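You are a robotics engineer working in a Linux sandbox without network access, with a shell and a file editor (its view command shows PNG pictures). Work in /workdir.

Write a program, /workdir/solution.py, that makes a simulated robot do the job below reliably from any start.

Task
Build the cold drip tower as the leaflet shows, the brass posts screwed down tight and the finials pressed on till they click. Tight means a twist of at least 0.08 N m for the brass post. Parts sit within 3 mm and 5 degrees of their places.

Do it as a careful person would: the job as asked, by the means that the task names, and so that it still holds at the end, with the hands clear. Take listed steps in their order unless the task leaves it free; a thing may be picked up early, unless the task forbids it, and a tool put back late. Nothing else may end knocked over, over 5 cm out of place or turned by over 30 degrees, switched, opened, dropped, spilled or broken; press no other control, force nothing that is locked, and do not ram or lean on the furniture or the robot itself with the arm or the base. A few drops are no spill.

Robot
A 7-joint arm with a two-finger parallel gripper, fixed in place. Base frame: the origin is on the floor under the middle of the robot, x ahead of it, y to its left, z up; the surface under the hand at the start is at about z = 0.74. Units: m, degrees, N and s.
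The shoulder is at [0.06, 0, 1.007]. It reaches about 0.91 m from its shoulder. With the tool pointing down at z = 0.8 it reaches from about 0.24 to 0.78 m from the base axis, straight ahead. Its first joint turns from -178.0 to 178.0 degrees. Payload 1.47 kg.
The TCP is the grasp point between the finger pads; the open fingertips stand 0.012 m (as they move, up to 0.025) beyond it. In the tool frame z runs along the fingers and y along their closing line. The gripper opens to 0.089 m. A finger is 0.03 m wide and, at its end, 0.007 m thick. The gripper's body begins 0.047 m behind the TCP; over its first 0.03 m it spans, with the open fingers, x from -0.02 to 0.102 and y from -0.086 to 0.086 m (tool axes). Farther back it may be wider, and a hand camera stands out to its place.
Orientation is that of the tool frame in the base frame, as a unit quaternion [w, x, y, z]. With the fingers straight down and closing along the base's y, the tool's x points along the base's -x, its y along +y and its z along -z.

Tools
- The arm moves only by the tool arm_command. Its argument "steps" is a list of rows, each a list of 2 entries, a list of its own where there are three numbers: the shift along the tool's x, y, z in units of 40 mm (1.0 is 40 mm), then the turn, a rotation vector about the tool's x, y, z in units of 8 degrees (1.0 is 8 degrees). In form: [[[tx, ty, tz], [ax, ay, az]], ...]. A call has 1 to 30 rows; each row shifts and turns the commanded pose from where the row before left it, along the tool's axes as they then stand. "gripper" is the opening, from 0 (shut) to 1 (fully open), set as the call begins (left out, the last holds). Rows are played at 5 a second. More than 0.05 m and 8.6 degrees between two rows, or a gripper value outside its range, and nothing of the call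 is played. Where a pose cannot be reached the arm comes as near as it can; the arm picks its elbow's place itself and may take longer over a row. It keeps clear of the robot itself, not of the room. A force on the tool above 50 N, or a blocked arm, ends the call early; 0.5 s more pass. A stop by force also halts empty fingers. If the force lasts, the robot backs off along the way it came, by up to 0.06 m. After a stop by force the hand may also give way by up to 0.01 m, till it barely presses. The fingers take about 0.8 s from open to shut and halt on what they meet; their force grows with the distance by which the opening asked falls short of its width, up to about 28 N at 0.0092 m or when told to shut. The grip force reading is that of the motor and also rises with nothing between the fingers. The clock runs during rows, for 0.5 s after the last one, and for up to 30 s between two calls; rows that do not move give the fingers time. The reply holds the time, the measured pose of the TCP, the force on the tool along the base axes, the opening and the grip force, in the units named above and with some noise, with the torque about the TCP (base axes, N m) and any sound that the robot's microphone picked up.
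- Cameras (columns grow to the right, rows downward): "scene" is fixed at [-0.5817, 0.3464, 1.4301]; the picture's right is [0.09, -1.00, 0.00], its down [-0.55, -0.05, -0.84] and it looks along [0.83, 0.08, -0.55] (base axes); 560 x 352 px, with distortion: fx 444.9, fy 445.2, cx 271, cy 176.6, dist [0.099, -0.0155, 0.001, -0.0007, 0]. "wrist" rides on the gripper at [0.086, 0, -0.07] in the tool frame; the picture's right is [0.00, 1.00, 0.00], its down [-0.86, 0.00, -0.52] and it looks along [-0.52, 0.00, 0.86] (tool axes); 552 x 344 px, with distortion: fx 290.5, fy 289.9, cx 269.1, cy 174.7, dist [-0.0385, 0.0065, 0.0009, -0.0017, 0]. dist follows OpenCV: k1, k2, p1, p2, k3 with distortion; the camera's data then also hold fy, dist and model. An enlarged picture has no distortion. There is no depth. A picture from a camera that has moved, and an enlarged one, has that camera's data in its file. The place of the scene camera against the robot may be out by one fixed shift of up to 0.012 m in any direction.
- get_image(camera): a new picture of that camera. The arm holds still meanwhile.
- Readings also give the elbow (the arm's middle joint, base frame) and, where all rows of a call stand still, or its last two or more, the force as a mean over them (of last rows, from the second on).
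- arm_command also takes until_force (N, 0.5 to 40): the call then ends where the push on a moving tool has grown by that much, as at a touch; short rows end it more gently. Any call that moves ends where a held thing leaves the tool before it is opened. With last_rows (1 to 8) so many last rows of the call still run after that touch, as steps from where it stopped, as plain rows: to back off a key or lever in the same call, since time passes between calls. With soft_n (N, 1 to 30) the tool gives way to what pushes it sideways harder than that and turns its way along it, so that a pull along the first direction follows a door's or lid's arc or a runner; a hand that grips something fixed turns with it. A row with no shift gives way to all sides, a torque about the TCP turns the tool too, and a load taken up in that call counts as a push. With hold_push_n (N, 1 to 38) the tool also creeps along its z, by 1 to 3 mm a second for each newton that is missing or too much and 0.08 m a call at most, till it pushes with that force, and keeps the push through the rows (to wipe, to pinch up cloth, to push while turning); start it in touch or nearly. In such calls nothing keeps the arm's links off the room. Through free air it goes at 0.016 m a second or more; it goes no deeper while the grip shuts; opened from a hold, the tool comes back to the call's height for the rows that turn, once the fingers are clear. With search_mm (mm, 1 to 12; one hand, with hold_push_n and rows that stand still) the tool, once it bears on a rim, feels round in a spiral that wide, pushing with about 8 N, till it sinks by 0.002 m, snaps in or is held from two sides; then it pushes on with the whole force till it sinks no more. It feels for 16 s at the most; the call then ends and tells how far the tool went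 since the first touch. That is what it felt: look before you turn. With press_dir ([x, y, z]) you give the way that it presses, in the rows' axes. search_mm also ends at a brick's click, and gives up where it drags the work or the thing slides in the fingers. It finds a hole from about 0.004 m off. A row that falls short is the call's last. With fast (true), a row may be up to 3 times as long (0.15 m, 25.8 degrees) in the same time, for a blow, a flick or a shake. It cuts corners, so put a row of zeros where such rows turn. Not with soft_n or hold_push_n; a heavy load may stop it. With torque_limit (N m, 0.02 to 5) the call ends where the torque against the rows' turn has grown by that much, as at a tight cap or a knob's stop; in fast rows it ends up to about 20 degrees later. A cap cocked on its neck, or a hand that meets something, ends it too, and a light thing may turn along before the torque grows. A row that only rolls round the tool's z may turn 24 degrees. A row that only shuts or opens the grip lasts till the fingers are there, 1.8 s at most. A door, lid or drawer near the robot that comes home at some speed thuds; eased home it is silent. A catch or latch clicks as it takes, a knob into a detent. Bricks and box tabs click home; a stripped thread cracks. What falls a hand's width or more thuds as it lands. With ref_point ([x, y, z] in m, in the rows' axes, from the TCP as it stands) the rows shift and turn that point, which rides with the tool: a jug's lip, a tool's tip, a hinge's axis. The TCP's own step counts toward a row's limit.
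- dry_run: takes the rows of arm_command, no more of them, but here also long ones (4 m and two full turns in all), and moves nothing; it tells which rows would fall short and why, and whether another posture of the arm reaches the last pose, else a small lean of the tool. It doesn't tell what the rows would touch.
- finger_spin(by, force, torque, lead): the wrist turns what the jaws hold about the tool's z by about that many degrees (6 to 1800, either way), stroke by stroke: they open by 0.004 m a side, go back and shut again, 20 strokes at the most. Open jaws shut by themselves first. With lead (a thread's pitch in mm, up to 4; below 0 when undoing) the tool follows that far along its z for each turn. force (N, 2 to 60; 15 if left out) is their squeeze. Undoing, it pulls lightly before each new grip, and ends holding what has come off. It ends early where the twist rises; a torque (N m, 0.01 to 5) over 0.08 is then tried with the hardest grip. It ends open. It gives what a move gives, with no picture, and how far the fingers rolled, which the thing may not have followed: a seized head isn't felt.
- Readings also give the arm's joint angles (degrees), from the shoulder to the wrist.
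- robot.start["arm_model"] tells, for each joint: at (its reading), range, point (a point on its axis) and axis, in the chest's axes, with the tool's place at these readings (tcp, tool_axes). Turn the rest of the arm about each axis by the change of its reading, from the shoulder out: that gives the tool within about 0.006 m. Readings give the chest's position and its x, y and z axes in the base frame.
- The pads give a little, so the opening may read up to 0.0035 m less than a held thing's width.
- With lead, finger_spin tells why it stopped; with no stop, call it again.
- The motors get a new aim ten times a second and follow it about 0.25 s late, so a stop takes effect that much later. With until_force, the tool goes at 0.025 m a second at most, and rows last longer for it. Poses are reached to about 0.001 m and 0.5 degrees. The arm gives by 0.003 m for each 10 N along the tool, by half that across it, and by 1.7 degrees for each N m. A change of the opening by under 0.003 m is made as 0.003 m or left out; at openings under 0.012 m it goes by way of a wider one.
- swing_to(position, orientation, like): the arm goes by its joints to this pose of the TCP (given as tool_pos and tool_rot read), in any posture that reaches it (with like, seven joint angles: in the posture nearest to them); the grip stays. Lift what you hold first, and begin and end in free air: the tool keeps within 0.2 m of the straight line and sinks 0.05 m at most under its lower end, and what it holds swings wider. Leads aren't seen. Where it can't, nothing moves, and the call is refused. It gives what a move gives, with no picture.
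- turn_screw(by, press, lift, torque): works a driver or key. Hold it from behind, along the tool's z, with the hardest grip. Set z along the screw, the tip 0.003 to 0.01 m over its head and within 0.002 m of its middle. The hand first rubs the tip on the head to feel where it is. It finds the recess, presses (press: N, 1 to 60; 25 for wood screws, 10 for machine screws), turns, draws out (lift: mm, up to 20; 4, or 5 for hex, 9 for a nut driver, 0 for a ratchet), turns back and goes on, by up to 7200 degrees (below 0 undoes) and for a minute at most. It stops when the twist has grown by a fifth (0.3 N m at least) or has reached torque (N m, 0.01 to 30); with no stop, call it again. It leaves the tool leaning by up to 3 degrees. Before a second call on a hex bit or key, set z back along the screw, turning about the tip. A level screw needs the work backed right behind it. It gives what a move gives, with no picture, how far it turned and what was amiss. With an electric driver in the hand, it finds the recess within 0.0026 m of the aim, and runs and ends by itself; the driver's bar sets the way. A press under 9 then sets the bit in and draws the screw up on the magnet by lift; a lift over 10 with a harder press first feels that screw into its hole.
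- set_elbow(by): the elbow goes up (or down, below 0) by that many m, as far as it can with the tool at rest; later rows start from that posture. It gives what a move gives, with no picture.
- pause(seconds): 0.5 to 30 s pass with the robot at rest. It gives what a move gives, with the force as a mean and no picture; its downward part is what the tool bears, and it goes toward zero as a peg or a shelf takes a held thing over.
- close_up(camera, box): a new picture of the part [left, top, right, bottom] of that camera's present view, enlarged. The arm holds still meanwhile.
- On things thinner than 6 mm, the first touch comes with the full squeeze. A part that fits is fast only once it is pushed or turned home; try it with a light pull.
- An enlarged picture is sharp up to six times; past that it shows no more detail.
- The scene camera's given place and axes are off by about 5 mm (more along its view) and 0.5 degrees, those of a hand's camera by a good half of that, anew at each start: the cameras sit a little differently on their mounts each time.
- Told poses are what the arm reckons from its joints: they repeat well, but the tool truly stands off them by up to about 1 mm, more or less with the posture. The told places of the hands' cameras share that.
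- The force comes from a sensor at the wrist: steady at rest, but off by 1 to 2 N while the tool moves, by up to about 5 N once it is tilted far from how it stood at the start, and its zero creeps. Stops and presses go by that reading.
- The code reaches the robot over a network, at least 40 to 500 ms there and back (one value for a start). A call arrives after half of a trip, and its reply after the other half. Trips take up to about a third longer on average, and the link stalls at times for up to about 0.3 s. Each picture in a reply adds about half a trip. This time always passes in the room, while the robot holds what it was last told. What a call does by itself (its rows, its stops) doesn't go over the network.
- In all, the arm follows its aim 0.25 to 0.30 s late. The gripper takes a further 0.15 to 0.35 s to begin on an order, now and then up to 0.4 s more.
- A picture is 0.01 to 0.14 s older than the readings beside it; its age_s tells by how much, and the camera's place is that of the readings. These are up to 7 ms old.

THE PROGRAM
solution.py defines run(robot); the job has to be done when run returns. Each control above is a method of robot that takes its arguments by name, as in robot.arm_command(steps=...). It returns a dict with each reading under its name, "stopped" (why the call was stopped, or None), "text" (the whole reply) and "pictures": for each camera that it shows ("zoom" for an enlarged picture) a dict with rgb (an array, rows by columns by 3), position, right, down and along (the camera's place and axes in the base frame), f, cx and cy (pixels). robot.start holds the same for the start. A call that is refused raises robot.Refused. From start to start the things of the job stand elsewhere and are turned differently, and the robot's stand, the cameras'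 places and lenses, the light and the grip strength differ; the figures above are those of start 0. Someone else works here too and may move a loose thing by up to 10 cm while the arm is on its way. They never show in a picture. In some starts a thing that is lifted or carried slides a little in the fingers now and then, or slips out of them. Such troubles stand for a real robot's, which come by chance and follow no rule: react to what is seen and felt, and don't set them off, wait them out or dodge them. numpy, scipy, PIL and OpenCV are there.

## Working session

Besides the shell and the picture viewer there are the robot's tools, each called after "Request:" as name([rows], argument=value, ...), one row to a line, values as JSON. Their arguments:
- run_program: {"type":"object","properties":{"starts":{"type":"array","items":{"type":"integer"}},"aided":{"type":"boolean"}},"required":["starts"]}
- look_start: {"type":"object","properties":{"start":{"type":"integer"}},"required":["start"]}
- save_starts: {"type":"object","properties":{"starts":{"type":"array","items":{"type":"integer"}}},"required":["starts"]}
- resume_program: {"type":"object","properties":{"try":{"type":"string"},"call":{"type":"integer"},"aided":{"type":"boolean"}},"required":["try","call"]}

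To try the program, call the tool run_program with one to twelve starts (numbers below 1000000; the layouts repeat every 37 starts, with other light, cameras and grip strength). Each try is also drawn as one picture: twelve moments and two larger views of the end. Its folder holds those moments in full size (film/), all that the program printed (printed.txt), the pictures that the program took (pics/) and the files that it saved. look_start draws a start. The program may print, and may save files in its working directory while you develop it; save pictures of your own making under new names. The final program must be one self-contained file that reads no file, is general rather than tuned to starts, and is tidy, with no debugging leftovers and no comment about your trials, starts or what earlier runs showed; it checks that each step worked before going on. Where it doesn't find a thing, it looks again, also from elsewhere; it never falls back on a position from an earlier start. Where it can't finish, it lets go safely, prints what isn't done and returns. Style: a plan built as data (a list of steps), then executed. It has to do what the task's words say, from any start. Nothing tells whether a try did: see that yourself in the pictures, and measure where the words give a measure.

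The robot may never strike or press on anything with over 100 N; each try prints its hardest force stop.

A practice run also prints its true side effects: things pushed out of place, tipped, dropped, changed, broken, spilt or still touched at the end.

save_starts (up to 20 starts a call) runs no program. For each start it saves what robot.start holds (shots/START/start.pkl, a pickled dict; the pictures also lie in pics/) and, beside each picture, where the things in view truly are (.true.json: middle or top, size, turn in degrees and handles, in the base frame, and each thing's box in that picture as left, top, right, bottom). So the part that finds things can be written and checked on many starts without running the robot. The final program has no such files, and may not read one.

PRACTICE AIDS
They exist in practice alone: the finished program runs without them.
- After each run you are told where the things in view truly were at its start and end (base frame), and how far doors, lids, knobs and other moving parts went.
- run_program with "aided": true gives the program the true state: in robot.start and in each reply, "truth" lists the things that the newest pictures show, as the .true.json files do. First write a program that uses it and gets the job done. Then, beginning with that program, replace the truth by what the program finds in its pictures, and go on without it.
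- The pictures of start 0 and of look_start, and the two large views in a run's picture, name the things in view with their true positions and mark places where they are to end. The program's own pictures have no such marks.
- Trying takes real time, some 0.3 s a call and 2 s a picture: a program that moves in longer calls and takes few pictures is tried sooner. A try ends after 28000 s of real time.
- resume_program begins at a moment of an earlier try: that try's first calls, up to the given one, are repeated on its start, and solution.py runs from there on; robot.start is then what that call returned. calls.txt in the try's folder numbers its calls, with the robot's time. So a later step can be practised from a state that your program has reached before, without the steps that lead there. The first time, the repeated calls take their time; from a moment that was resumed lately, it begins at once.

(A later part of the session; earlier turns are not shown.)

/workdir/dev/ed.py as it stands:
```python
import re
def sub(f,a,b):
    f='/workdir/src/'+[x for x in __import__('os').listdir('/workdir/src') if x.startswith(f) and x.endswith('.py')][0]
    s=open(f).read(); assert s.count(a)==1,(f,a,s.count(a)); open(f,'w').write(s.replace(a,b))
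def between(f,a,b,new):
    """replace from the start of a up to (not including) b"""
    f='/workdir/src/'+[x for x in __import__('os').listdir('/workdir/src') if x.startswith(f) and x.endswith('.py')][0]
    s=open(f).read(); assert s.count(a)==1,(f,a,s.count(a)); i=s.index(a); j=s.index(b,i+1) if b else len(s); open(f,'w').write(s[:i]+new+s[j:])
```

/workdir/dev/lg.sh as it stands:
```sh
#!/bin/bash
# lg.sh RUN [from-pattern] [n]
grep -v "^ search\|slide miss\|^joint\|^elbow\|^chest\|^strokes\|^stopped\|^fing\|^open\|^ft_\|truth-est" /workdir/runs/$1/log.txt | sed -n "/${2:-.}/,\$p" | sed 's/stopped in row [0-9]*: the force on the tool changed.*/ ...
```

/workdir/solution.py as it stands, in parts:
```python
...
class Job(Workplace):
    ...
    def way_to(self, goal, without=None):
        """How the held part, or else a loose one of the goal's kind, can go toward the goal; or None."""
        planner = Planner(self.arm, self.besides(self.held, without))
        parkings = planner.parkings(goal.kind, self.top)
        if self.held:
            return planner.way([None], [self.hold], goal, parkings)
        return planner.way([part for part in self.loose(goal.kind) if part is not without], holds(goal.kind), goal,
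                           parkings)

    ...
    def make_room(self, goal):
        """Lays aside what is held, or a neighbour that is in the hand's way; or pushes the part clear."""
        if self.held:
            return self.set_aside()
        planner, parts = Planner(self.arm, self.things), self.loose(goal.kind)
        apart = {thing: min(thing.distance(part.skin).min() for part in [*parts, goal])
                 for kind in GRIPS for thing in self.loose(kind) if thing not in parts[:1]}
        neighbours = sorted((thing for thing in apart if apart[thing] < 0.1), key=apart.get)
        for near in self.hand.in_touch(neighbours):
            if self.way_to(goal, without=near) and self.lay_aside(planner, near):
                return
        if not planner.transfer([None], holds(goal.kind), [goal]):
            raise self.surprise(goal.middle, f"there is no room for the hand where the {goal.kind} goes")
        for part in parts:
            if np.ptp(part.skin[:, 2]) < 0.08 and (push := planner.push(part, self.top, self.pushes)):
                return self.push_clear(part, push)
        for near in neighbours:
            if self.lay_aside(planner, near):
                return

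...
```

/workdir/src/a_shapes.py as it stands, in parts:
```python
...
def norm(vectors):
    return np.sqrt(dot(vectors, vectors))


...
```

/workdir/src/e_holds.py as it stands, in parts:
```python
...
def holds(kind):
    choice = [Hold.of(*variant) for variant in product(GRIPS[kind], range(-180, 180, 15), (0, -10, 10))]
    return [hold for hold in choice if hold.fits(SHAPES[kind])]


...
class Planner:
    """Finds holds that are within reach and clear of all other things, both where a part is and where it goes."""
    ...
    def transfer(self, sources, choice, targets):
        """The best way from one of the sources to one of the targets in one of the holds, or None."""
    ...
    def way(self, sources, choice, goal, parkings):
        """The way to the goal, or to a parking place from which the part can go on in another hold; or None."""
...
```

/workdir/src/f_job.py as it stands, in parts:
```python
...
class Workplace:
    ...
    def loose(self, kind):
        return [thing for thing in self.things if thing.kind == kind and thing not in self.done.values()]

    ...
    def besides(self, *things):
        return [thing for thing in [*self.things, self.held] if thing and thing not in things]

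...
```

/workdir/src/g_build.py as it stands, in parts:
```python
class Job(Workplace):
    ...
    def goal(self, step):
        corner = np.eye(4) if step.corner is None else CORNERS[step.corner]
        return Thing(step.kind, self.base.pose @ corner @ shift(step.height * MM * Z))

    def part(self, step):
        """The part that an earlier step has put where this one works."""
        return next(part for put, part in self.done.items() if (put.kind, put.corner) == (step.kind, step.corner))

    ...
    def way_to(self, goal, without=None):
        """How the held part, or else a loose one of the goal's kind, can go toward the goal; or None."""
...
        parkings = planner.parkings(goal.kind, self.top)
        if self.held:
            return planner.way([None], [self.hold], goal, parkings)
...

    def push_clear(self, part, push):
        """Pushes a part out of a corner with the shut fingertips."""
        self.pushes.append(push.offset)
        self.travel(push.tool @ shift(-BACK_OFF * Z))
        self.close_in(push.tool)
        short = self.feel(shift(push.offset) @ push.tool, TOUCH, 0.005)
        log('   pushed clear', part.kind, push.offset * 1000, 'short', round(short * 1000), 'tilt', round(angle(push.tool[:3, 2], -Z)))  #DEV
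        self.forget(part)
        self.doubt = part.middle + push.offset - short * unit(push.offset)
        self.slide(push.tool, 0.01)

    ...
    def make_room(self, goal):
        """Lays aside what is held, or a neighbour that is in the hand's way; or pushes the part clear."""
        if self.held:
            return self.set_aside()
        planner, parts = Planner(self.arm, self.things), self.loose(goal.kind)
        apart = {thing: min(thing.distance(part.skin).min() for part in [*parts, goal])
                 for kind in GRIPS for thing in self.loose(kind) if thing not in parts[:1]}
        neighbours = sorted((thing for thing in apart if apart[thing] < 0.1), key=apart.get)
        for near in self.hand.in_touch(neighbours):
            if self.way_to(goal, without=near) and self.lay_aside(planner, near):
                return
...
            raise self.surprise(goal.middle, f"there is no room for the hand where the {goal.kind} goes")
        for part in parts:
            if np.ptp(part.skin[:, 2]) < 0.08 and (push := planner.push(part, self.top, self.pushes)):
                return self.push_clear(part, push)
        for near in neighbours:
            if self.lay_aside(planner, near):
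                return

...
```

Request:
run_program(starts=[83,84,85,86,87,88], aided=true)

```text
start 83: the program ran to its end; ended at 1307 s after 560 calls; force stops 0; side effects: none; picture: runs/037_start83/film.png
truly, at the start (base frame, m): black post middle [0.143, 0.75, 0.816], turned -39.0 degrees; black post middle [0.198, 0.706, 0.816], turned -39.0 degrees; black post middle [0.252, 0.662, 0.816], turned -39.0 degrees; walnut yoke middle [0.564, 0.232, 0.746], turned -114.0 degrees; maple yoke middle [0.694, 0.111, 0.746], turned 41.0 degrees; amber flask middle [0.271, 0.229, 0.776], turned -90.0 degrees; brew cylinder middle [0.477, 0.05, 0.774], turned -63.0 degrees; steel sieve middle [0.556, -0.018, 0.761], turned 10.0 degrees; china spreader middle [0.367, 0.153, 0.748], turned 91.0 degrees; drip valve middle [0.21, 0.455, 0.764], turned 19.0 degrees; water cylinder middle [0.393, 0.517, 0.774], turned 130.0 degrees; walnut lid middle [-0.075, 0.593, 0.754], turned 131.0 degrees; brass post middle [0.102, 0.699, 0.807], turned -39.0 degrees; brass finial middle [0.276, 0.496, 0.75], turned -129.0 degrees; brass post middle [0.157, 0.655, 0.807], turned -39.0 degrees; brass finial middle [0.021, 0.674, 0.75], turned 144.0 degrees
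truly, at the end (base frame, m): black post middle [0.37, 0.308, 0.928], turned 18.0 degrees; black post middle [0.294, 0.384, 0.928], turned 154.0 degrees; black post middle [0.398, 0.412, 0.928], turned -113.0 degrees; walnut yoke middle [0.365, 0.379, 0.858], turned -45.0 degrees; maple yoke middle [0.33, 0.369, 0.998], turned 75.0 degrees; amber flask middle [0.354, 0.368, 0.8], turned -103.0 degrees; brew cylinder middle [0.354, 0.368, 0.884], turned -16.0 degrees; steel sieve middle [0.354, 0.368, 0.906], turned 63.0 degrees; china spreader middle [0.354, 0.367, 0.928], turned 118.0 degrees; drip valve middle [0.21, 0.455, 0.764], turned 19.0 degrees; water cylinder middle [0.393, 0.517, 0.774], turned 130.0 degrees; walnut lid middle [-0.075, 0.593, 0.754], turned 131.0 degrees; brass post middle [0.37, 0.308, 0.82], turned 162.0 degrees; brass finial middle [0.276, 0.496, 0.75], turned -129.0 degrees; brass post middle [0.294, 0.384, 0.82], turned -59.0 degrees; brass finial middle [0.021, 0.674, 0.75], turned 144.0 degrees
Trying to put the sieve: the sieve slipped out of the fingers.
Trying to put the maple yoke: the maple yoke slipped out of the fingers.
Trying to put the maple yoke: there is no room for the hand where the maple yoke goes.
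Trying to put the maple yoke: there is no room for the hand where the maple yoke goes.
Trying to put the maple yoke: there is no room for the hand where the maple yoke goes.
Trying to put the maple yoke: there is no room for the hand where the maple yoke goes.
Trying to put the maple yoke: there is no room for the hand where the maple yoke goes.
Not done: put the maple yoke; put the finial at corner 1; press the finial at corner 1; put the finial at corner 2; press the finial at corner 2; put the finial at corner 3; press the finial at corner 3; put the valve; put the water cylinder; put the lid.

start 84: the program ran to its end; ended at 1609 s after 518 calls; force stops 0; side effects: none; picture: runs/037_start84/film.png
truly, at the start (base frame, m): black post middle [0.248, 0.608, 0.816], turned -45.0 degrees; black post middle [0.298, 0.558, 0.816], turned -45.0 degrees; black post middle [0.347, 0.508, 0.816], turned -45.0 degrees; walnut yoke middle [0.596, 0.135, 0.746], turned -35.0 degrees; maple yoke middle [0.864, 0.135, 0.746], turned -146.0 degrees; amber flask middle [0.777, -0.027, 0.776], turned -142.0 degrees; brew cylinder middle [0.661, -0.005, 0.774], turned 66.0 degrees; steel sieve middle [0.646, -0.135, 0.761], turned 81.0 degrees; china spreader middle [0.419, 0.083, 0.748], turned -81.0 degrees; drip valve middle [0.538, 0.394, 0.764], turned -111.0 degrees; water cylinder middle [0.181, 0.361, 0.774], turned -99.0 degrees; walnut lid middle [0.074, 0.458, 0.754], turned -116.0 degrees; brass post middle [0.202, 0.562, 0.807], turned -45.0 degrees; brass finial middle [0.335, 0.64, 0.75], turned 64.0 degrees; brass post middle [0.252, 0.512, 0.807], turned -45.0 degrees; brass finial middle [0.305, 0.685, 0.75], turned -119.0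 degrees
truly, at the end (base frame, m): black post middle [0.248, 0.608, 0.816], turned -45.0 degrees; black post middle [0.298, 0.558, 0.816], turned -45.0 degrees; black post middle [0.347, 0.508, 0.816], turned -45.0 degrees; walnut yoke middle [0.473, 0.279, 0.881], turned -45.0 degrees; maple yoke middle [0.864, 0.135, 0.746], turned -146.0 degrees; amber flask middle [0.46, 0.262, 0.8], turned 110.0 degrees; brew cylinder middle [0.661, -0.005, 0.774], turned 66.0 degrees; steel sieve middle [0.646, -0.135, 0.761], turned 81.0 degrees; china spreader middle [0.419, 0.083, 0.748], turned -81.0 degrees; drip valve middle [0.538, 0.394, 0.764], turned -111.0 degrees; water cylinder middle [0.181, 0.361, 0.774], turned -99.0 degrees; walnut lid middle [0.074, 0.458, 0.754], turned -116.0 degrees; brass post middle [0.504, 0.306, 0.82], turned -87.0 degrees; brass finial middle [0.335, 0.64, 0.75], turned 64.0 degrees; brass post middle [0.476, 0.202, 0.82], turned -84.0 degrees; brass finial middle [0.305, 0.685, 0.75], turned -119.0 degrees
Trying to put the flask: the flask slipped out of the fingers.
Trying to put the walnut yoke: the walnut yoke slipped out of the fingers.
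Trying to put the walnut yoke: there is no room for the hand where the walnut yoke goes.
Trying to put the walnut yoke: there is no room for the hand where the walnut yoke goes.
Trying to put the walnut yoke: there is no room for the hand where the walnut yoke goes.
Trying to put the walnut yoke: there is no room for the hand where the walnut yoke goes.
Trying to put the walnut yoke: there is no room for the hand where the walnut yoke goes.
Not done: put the walnut yoke; put the brew cylinder; put the sieve; put the spreader; put the black post at corner 1; put the black post at corner 2; put the black post at corner 3; put the maple yoke; put the finial at corner 1; press the finial at corner 1; put the finial at corner 2; press the finial at corner 2; put the finial at corner 3; press the finial at corner 3; put the valve; put the water cylinder; put the lid.

start 85: the program ran to its end; ended at 1435 s after 530 calls; force stops 0; side effects: none; picture: runs/037_start85/film.png
truly, at the start (base frame, m): black post middle [0.534, 0.345, 0.816], turned -73.0 degrees; black post middle [0.555, 0.278, 0.816], turned -73.0 degrees; black post middle [0.576, 0.211, 0.816], turned -73.0 degrees; walnut yoke middle [0.546, -0.217, 0.746], turned 3.0 degrees; maple yoke middle [0.566, -0.396, 0.746], turned 70.0 degrees; amber flask middle [0.552, -0.056, 0.776], turned 134.0 degrees; brew cylinder middle [0.255, -0.344, 0.774], turned 90.0 degrees; steel sieve middle [0.414, -0.169, 0.761], turned -103.0 degrees; china spreader middle [0.283, -0.251, 0.748], turned -111.0 degrees; drip valve middle [0.245, -0.001, 0.764], turned 110.0 degrees; water cylinder middle [0.327, 0.286, 0.774], turned -94.0 degrees; walnut lid middle [0.255, 0.487, 0.754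], turned -33.0 degrees; brass post middle [0.472, 0.326, 0.807], turned -73.0 degrees; brass finial middle [0.36, 0.478, 0.75], turned 146.0 degrees; brass post middle [0.493, 0.259, 0.807], turned -73.0 degrees; brass finial middle [0.466, 0.372, 0.75], turned 150.0 degrees
truly, at the end (base frame, m): black post middle [0.534, 0.345, 0.816], turned -73.0 degrees; black post middle [0.555, 0.278, 0.816], turned -73.0 degrees; black post middle [0.576, 0.211, 0.816], turned -73.0 degrees; walnut yoke middle [0.402, 0.023, 0.858], turned 30.0 degrees; maple yoke middle [0.566, -0.396, 0.746], turned 70.0 degrees; amber flask middle [0.41, 0.01, 0.8], turned 138.0 degrees; brew cylinder middle [0.41, 0.01, 0.884], turned 147.0 degrees; steel sieve middle [0.411, 0.01, 0.906], turned -72.0 degrees; china spreader middle [0.408, 0.014, 0.934], turned -68.0 degrees; drip valve middle [0.245, -0.001, 0.764], turned 110.0 degrees; water cylinder middle [0.327, 0.286, 0.774], turned -94.0 degrees; walnut lid middle [0.255, 0.487, 0.754], turned -33.0 degrees; brass post middle [0.379, 0.063, 0.82], turned -96.0 degrees; brass finial middle [0.36, 0.478, 0.75], turned 146.0 degrees; brass post middle [0.472, 0.01, 0.82], turned -94.0 degrees; brass finial middle [0.466, 0.372, 0.75], turned 150.0 degrees
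Trying to put the sieve: the sieve slipped out of the fingers.
Trying to put the spreader: the spreader slipped out of the fingers.
Trying to put the spreader: there is no room for the hand where the spreader goes.
Trying to put the spreader: there is no room for the hand where the spreader goes.
Trying to put the spreader: there is no room for the hand where the spreader goes.
Trying to put the spreader: there is no room for the hand where the spreader goes.
Trying to put the spreader: there is no room for the hand where the spreader goes.
Not done: put the spreader; put the black post at corner 1; put the black post at corner 2; put the black post at corner 3; put the maple yoke; put the finial at corner 1; press the finial at corner 1; put the finial at corner 2; press the finial at corner 2; put the finial at corner 3; press the finial at corner 3; put the valve; put the water cylinder; put the lid.

start 86: the program ran to its end; ended at 1900 s after 767 calls; force stops 0; side effects: none; picture: runs/037_start86/film.png
truly, at the start (base frame, m): black post middle [0.304, 0.606, 0.816], turned -46.0 degrees; black post middle [0.353, 0.555, 0.816], turned -46.0 degrees; black post middle [0.401, 0.504, 0.816], turned -46.0 degrees; walnut yoke middle [0.644, 0.229, 0.746], turned 169.0 degrees; maple yoke middle [0.783, 0.086, 0.746], turned 166.0 degrees; amber flask middle [0.359, 0.161, 0.776], turned -27.0 degrees; brew cylinder middle [0.666, -0.09, 0.774], turned 74.0 degrees; steel sieve middle [0.605, -0.006, 0.761], turned 50.0 degrees; china spreader middle [0.448, 0.012, 0.748], turned 50.0 degrees; drip valve middle [0.548, 0.375, 0.764], turned -91.0 degrees; water cylinder middle [0.167, 0.395, 0.774], turned -49.0 degrees;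 walnut lid middle [0.047, 0.544, 0.754], turned -79.0 degrees; brass post middle [0.257, 0.561, 0.807], turned -46.0 degrees; brass finial middle [0.062, 0.357, 0.75], turned -145.0 degrees; brass post middle [0.305, 0.51, 0.807], turned -46.0 degrees; brass finial middle [0.12, 0.58, 0.75], turned 5.0 degrees
truly, at the end (base frame, m): black post middle [0.468, 0.341, 0.928], turned -80.0 degrees; black post middle [0.364, 0.313, 0.928], turned -64.0 degrees; black post middle [0.441, 0.238, 0.928], turned -72.0 degrees; walnut yoke middle [0.429, 0.283, 0.858], turned -165.0 degrees; maple yoke middle [0.425, 0.281, 0.998], turned -164.0 degrees; amber flask middle [0.424, 0.297, 0.8], turned -3.0 degrees; brew cylinder middle [0.425, 0.298, 0.884], turned 119.0 degrees; steel sieve middle [0.424, 0.297, 0.906], turned 85.0 degrees; china spreader middle [0.423, 0.296, 0.928], turned 83.0 degrees; drip valve middle [0.548, 0.375, 0.764], turned -91.0 degrees; water cylinder middle [0.167, 0.395, 0.774], turned -49.0 degrees; walnut lid middle [0.047, 0.544, 0.754], turned -79.0 degrees; brass post middle [0.365, 0.313, 0.82], turned -68.0 degrees; brass finial middle [0.062, 0.357, 0.75], turned -145.0 degrees; brass post middle [0.441, 0.238, 0.82], turned -66.0 degrees; brass finial middle [0.12, 0.58, 0.75], turned 5.0 degrees
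Trying to put the sieve: the sieve slipped out of the fingers.
Trying to put the maple yoke: the maple yoke slipped out of the fingers.
Trying to put the maple yoke: there is no room for the hand where the maple yoke goes.
Trying to put the maple yoke: there is no room for the hand where the maple yoke goes.
Trying to put the maple yoke: there is no room for the hand where the maple yoke goes.
Trying to put the maple yoke: there is no room for the hand where the maple yoke goes.
Trying to put the maple yoke: there is no room for the hand where the maple yoke goes.
Not done: put the maple yoke; put the finial at corner 1; press the finial at corner 1; put the finial at corner 2; press the finial at corner 2; put the finial at corner 3; press the finial at corner 3; put the valve; put the water cylinder; put the lid.

start 87: the program ran to its end; ended at 1454 s after 520 calls; force stops 0; side effects: none; picture: runs/037_start87/film.png
truly, at the start (base frame, m): black post middle [0.114, 0.692, 0.816], turned -8.0 degrees; black post middle [0.183, 0.682, 0.816], turned -8.0 degrees; black post middle [0.252, 0.673, 0.816], turned -8.0 degrees; walnut yoke middle [0.531, 0.228, 0.746], turned 47.0 degrees; maple yoke middle [0.784, 0.242, 0.746], turned 43.0 degrees; amber flask middle [0.243, 0.279, 0.776], turned -103.0 degrees; brew cylinder middle [0.548, -0.027, 0.774], turned 27.0 degrees; steel sieve middle [0.632, -0.109, 0.761], turned -29.0 degrees; china spreader middle [0.422, 0.173, 0.748], turned 136.0 degrees; drip valve middle [0.055, 0.401, 0.764], turned -120.0 degrees; water cylinder middle [0.258, 0.432, 0.774], turned -38.0 degrees; walnut lid middle [-0.016, 0.523, 0.754], turned 44.0 degrees; brass post middle [0.105, 0.627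, 0.807], turned -8.0 degrees; brass finial middle [0.374, 0.562, 0.75], turned -129.0 degrees; brass post middle [0.174, 0.618, 0.807], turned -8.0 degrees; brass finial middle [0.065, 0.51, 0.75], turned 49.0 degrees
truly, at the end (base frame, m): black post middle [0.114, 0.692, 0.816], turned -8.0 degrees; black post middle [0.183, 0.682, 0.816], turned -8.0 degrees; black post middle [0.252, 0.673, 0.816], turned -8.0 degrees; walnut yoke middle [0.369, 0.343, 0.881], turned 74.0 degrees; maple yoke middle [0.784, 0.242, 0.746], turned 43.0 degrees; amber flask middle [0.39, 0.333, 0.8], turned -135.0 degrees; brew cylinder middle [0.548, -0.027, 0.774], turned 27.0 degrees; steel sieve middle [0.632, -0.109, 0.761], turned -29.0 degrees; china spreader middle [0.422, 0.173, 0.748], turned 136.0 degrees; drip valve middle [0.055, 0.401, 0.764], turned -120.0 degrees; water cylinder middle [0.258, 0.432, 0.774], turned -38.0 degrees; walnut lid middle [-0.016, 0.523, 0.754], turned 44.0 degrees; brass post middle [0.329, 0.348, 0.82], turned -26.0 degrees; brass finial middle [0.374, 0.562, 0.75], turned -129.0 degrees; brass post middle [0.433, 0.376, 0.82], turned -37.0 degrees; brass finial middle [0.065, 0.51, 0.75], turned 49.0 degrees
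Trying to put the flask: the flask slipped out of the fingers.
Trying to put the walnut yoke: the walnut yoke slipped out of the fingers.
Trying to put the walnut yoke: there is no room for the hand where the walnut yoke goes.
Trying to put the walnut yoke: there is no room for the hand where the walnut yoke goes.
Trying to put the walnut yoke: there is no room for the hand where the walnut yoke goes.
Trying to put the walnut yoke: there is no room for the hand where the walnut yoke goes.
Trying to put the walnut yoke: there is no room for the hand where the walnut yoke goes.
Not done: put the walnut yoke; put the brew cylinder; put the sieve; put the spreader; put the black post at corner 1; put the black post at corner 2; put the black post at corner 3; put the maple yoke; put the finial at corner 1; press the finial at corner 1; put the finial at corner 2; press the finial at corner 2; put the finial at corner 3; press the finial at corner 3; put the valve; put the water cylinder; put the lid.

start 88: the program ran to its end; ended at 1337 s after 477 calls; force stops 0; side effects: none; picture: runs/037_start88/film.png
truly, at the start (base frame, m): black post middle [0.627, 0.356, 0.816], turned -91.0 degrees; black post middle [0.626, 0.286, 0.816], turned -91.0 degrees; black post middle [0.625, 0.216, 0.816], turned -91.0 degrees; walnut yoke middle [0.563, -0.24, 0.746], turned -101.0 degrees; maple yoke middle [0.486, -0.499, 0.746], turned 168.0 degrees; amber flask middle [0.282, -0.206, 0.776], turned -141.0 degrees; brew cylinder middle [0.356, -0.321, 0.774], turned 3.0 degrees; steel sieve middle [0.399, -0.248, 0.761], turned -179.0 degrees; china spreader middle [0.325, -0.034, 0.748], turned -7.0 degrees; drip valve middle [0.459, 0.1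, 0.764], turned -166.0 degrees; water cylinder middle [0.358, 0.26, 0.774], turned -135.0 degrees; walnut lid middle [0.317, 0.399, 0.754], turned -52.0 degrees; brass post middle [0.562, 0.357, 0.807], turned -91.0 degrees; brass finial middle [0.504, 0.204, 0.762], turned -112.0 degrees; brass post middle [0.561, 0.287, 0.807], turned -91.0 degrees; brass finial middle [0.576, 0.039, 0.75], turned 68.0 degrees
truly, at the end (base frame, m): black post middle [0.627, 0.356, 0.816], turned -91.0 degrees; black post middle [0.626, 0.286, 0.816], turned -91.0 degrees; black post middle [0.625, 0.216, 0.816], turned -91.0 degrees; walnut yoke middle [0.475, -0.039, 0.858], turned -90.0 degrees; maple yoke middle [0.486, -0.499, 0.746], turned 168.0 degrees; amber flask middle [0.459, -0.039, 0.8], turned -110.0 degrees; brew cylinder middle [0.46, -0.04, 0.884], turned 36.0 degrees; steel sieve middle [0.46, -0.039, 0.906], turned -152.0 degrees; china spreader middle [0.459, -0.043, 0.933], turned 119.0 degrees; drip valve middle [0.459, 0.1, 0.764], turned -166.0 degrees; water cylinder middle [0.358, 0.26, 0.774], turned -135.0 degrees; walnut lid middle [0.317, 0.399, 0.754], turned -52.0 degrees; brass post middle [0.429, 0.014, 0.82], turned -117.0 degrees; brass finial middle [0.503, 0.204, 0.762], turned -153.0 degrees; brass post middle [0.522, -0.04, 0.82], turned -115.0 degrees; brass finial middle [0.576, 0.039, 0.75], turned 68.0 degrees
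Trying to put the sieve: the sieve slipped out of the fingers.
Trying to put the spreader: the spreader slipped out of the fingers.
Trying to put the spreader: there is no room for the hand where the spreader goes.
Trying to put the spreader: there is no room for the hand where the spreader goes.
Trying to put the spreader: there is no room for the hand where the spreader goes.
Trying to put the spreader: there is no room for the hand where the spreader goes.
Trying to put the spreader: there is no room for the hand where the spreader goes.
Not done: put the spreader; put the black post at corner 1; put the black post at corner 2; put the black post at corner 3; put the maple yoke; put the finial at corner 1; press the finial at corner 1; put the finial at corner 2; press the finial at corner 2; put the finial at corner 3; press the finial at corner 3; put the valve; put the water cylinder; put the lid.
```

```bash
cd /workdir; for n in 83 84 85 86 87 88; do echo "== $n"; dev/lg.sh 037_start$n . 900 | grep -A40 "^DROP" | grep "DROP\|perched\|TROUBLE there is no" | uniq | cut -c1-170; grep END runs/037_start$n/log.txt; done; cat > /tmp/e.py <<'E'
exec(open('/workdir/dev/ed.py').read())
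between('g','''        planner = Planner(self.arm, self.besides(self.held, without))''','    def push_clear(','''        parts = [part for part in self.loose(goal.kind) if part is not without and not self.held]
        parts = [part for part in parts if norm(part.middle - goal.middle) < 0.06][:1] or parts
        planner = Planner(self.arm, self.besides(parts[0] if len(parts) == 1 else self.held, without))
        parkings = planner.parkings(goal.kind, self.top)
        if self.held:
            return planner.way([None], [self.hold], goal, parkings)
        return planner.way(parts, holds(goal.kind), goal, parkings)

''')
sub('g','if not planner.transfer([None], holds(goal.kind), [goal]):','if not Planner(self.arm, self.besides(*parts)).transfer([None], holds(goal.kind), [goal]):')
E
python3 /tmp/e.py
```

```text
== 83
DROP sieve [ 3.1 -3.73 0. ] calls 300
DROP maple yoke [-5.08 -3.11 0. ] calls 418
 perched maple yoke [(0.83, array([-8., -3., 22.]), 0), (0.47, array([-5., -4., 11.]), 23), (0.3, array([-10., -4., 13.]), 15), (0.26, array([ 38., -33., 9.]), 40)]
TROUBLE there is no room for the hand where the maple yoke goes
END ['put the maple yoke'] real 1545 cpu 334 rss 336
== 84
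DROP flask [-2.72 -8.5 0. ] calls 240
DROP walnut yoke [4.39 6.32 0. ] calls 275
 perched walnut yoke [(0.84, array([ 2., 6., 22.]), 0), (0.78, array([ 2., 6., 23.]), 4), (0.75, array([ 3., 6., 23.]), 4), (0.2, array([ -6., 44., -14.]), 16)]
TROUBLE there is no room for the hand where the walnut yoke goes
 perched walnut yoke [(0.78, array([ 2., 6., 23.]), 4), (0.78, array([ 2., 6., 23.]), 3), (0.73, array([ 2., 5., 23.]), 4), (0.18, array([ 22., -24., 85.]), 40)]
TROUBLE there is no room for the hand where the walnut yoke goes
END ['put the walnut yoke'] real 2120 cpu 650 rss 339
== 85
DROP sieve [-4.78 2.82 0. ] calls 296
 perched sieve [(0.77, array([ 3., -2., 22.]), 33), (0.76, array([ 4., -3., 21.]), 30), (0.67, array([ 1., -2., 22.]), 34), (0.42, array([25., -8., 53.]), 131)]
DROP spreader [-8.73 4.15 0. ] calls 382
 perched spreader [(0.6, array([-1., 13., 9.]), 106), (0.59, array([ 3., 16., 7.]), 104), (0.57, array([-3., 4., 9.]), 0), (0.24, array([-42., 3., -15.]), 83)]
TROUBLE there is no room for the hand where the spreader goes
END ['put the spreader'] real 2018 cpu 590 rss 337
== 86
DROP sieve [ 1. -3.49 0. ] calls 302
DROP maple yoke [-3.66 -0.88 0. ] calls 413
 perched maple yoke [(0.67, array([-4., -1., 23.]), 6), (0.47, array([-3., -1., 17.]), 15), (0.28, array([-4., 4., 14.]), 15), (0.23, array([-9., 52., 8.]), 39)]
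TROUBLE there is no room for the hand where the maple yoke goes
 perched maple yoke [(0.67, array([-4., -0., 23.]), 6), (0.47, array([-2., -1., 18.]), 15), (0.46, array([-2., -1., 12.]), 23), (0.22, array([-18., 50., 10.]), 40)]
TROUBLE there is no room for the hand where the maple yoke goes
END ['put the maple yoke'] real 2289 cpu 596 rss 341
== 87
DROP flask [-8.24 -6.05 0. ] calls 242
DROP walnut yoke [-7.34 4.81 0. ] calls 278
 perched walnut yoke [(0.82, array([-5., 6., 22.]), 0), (0.58, array([-6., 5., 23.]), 8), (0.46, array([-5., 5., 23.]), 15), (0.24, array([ 22., -34., 14.]), 40)]
TROUBLE there is no room for the hand where the walnut yoke goes
 perched walnut yoke [(0.82, array([-5., 6., 22.]), 0), (0.82, array([-5., 6., 22.]), 0), (0.67, array([-6., 6., 23.]), 6), (0.24, array([ 22., -34., 14.]), 41)]
TROUBLE there is no room for the hand where the walnut yoke goes
END ['put the walnut yoke'] real 2052 cpu 644 rss 340
== 88
DROP sieve [-5.11 0.63 0. ] calls 288
DROP spreader [-3.19 -4.43 0. ] calls 326
 perched spreader [(0.73, array([-1., -7., 14.]), 170), (0.71, array([-3., -3., 9.]), 0), (0.45, array([-1., -7., 19.]), 164), (0.33, array([-3., 36., 39.]), 56)]
TROUBLE there is no room for the hand where the spreader goes
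END ['put the spreader'] real 1848 cpu 512 rss 340
```

```bash
cd /workdir && ls && ls src dev && wc -l src/*.py && cat build.sh && cat dev/drop.py && ls runs | tail -20
```

```text
__pycache__
build.sh
dev
mont.py
pics
runs
shots
solution.py
src
start0
dev:
bias.py
bigtest.py
cal.py
caltest.py
drop.py
e1.py
e2.py
e3.py
e4.py
e5.py
e6.py
e7.py
e8.py
ed.py
fall_test.py
frompics.py
full.py
handset.py
handtest.py
hooks.py
inh.py
lg.sh
lib0.py
lib1.py
meas.py
mv.py
none.py
ov.py
plan_test.py
prof.py
push_test.py
reach.py
refit.py
res.sh
roll.py
route_test.py
searchtest.py
show.py
st.py
sum.sh
surveys.pkl
t1.py
t2.py
top.py
wall_test.py

src:
a_shapes.py
b_vision.py
c_search.py
d_motion.py
e_holds.py
f_job.py
g_build.py
h_run.py
   327 src/a_shapes.py
   239 src/b_vision.py
   264 src/c_search.py
   232 src/d_motion.py
   239 src/e_holds.py
   317 src/f_job.py
   386 src/g_build.py
    14 src/h_run.py
  2018 total
#!/bin/bash
# usage: build.sh [dev files...]   (no args: final)
cd /workdir
if [ $# -eq 0 ]; then cat src/*.py | grep -v '#DEV' > solution.py; else cat src/*.py dev/hooks.py "$@" > solution.py; fi
python3 -m py_compile solution.py && wc -l solution.py


_insert = Job.insert
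_rng = np.random.default_rng()
_todo = {}
def _dropping(self, step, release):
    if not _todo:
        seed = int(abs(self.hand.robot.start['tool_pos'][0]) * 1e4); globals()['_rng'] = np.random.default_rng(seed)
        _todo.update({k: True for k in _DROPS})
    if _todo.get(step.kind):
        _todo[step.kind] = False
        off = _rng.uniform(3, 11) * MM * turn(Z, _rng.uniform(0, 360))[:3, 0]
        self.travel(shift(off + (step.depth + 27) * MM * Z) @ release)
        log('DROP', step.kind, off * 1000, 'calls', self.hand.calls)
        self.hand.grip(self.hold.wide)
        self.hand.follow([[self.hand.tool, shift(0.04 * Z) @ self.hand.tool]])
        self.hand.grip(0)
        self.check_grip()
    return _insert(self, step, release)
Job.insert = _dropping
_n = int(os.getcwd().split('start')[-1].split('/')[0])
_DROPS = [["flask", "walnut yoke", "brew cylinder", "lid"], ["sieve", "spreader", "water cylinder"], ["sieve", "maple yoke", "valve", "lid"]][_n % 3]
ATTEMPTS = 6
035_start29
035_start30
035_start31
035_start32
035_start33
035_start34
035_start35
035_start36
036_start26
036_start27
036_start28
036_start29
036_start30
036_start31
037_start83
037_start84
037_start85
037_start86
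037_start87
037_start88
```

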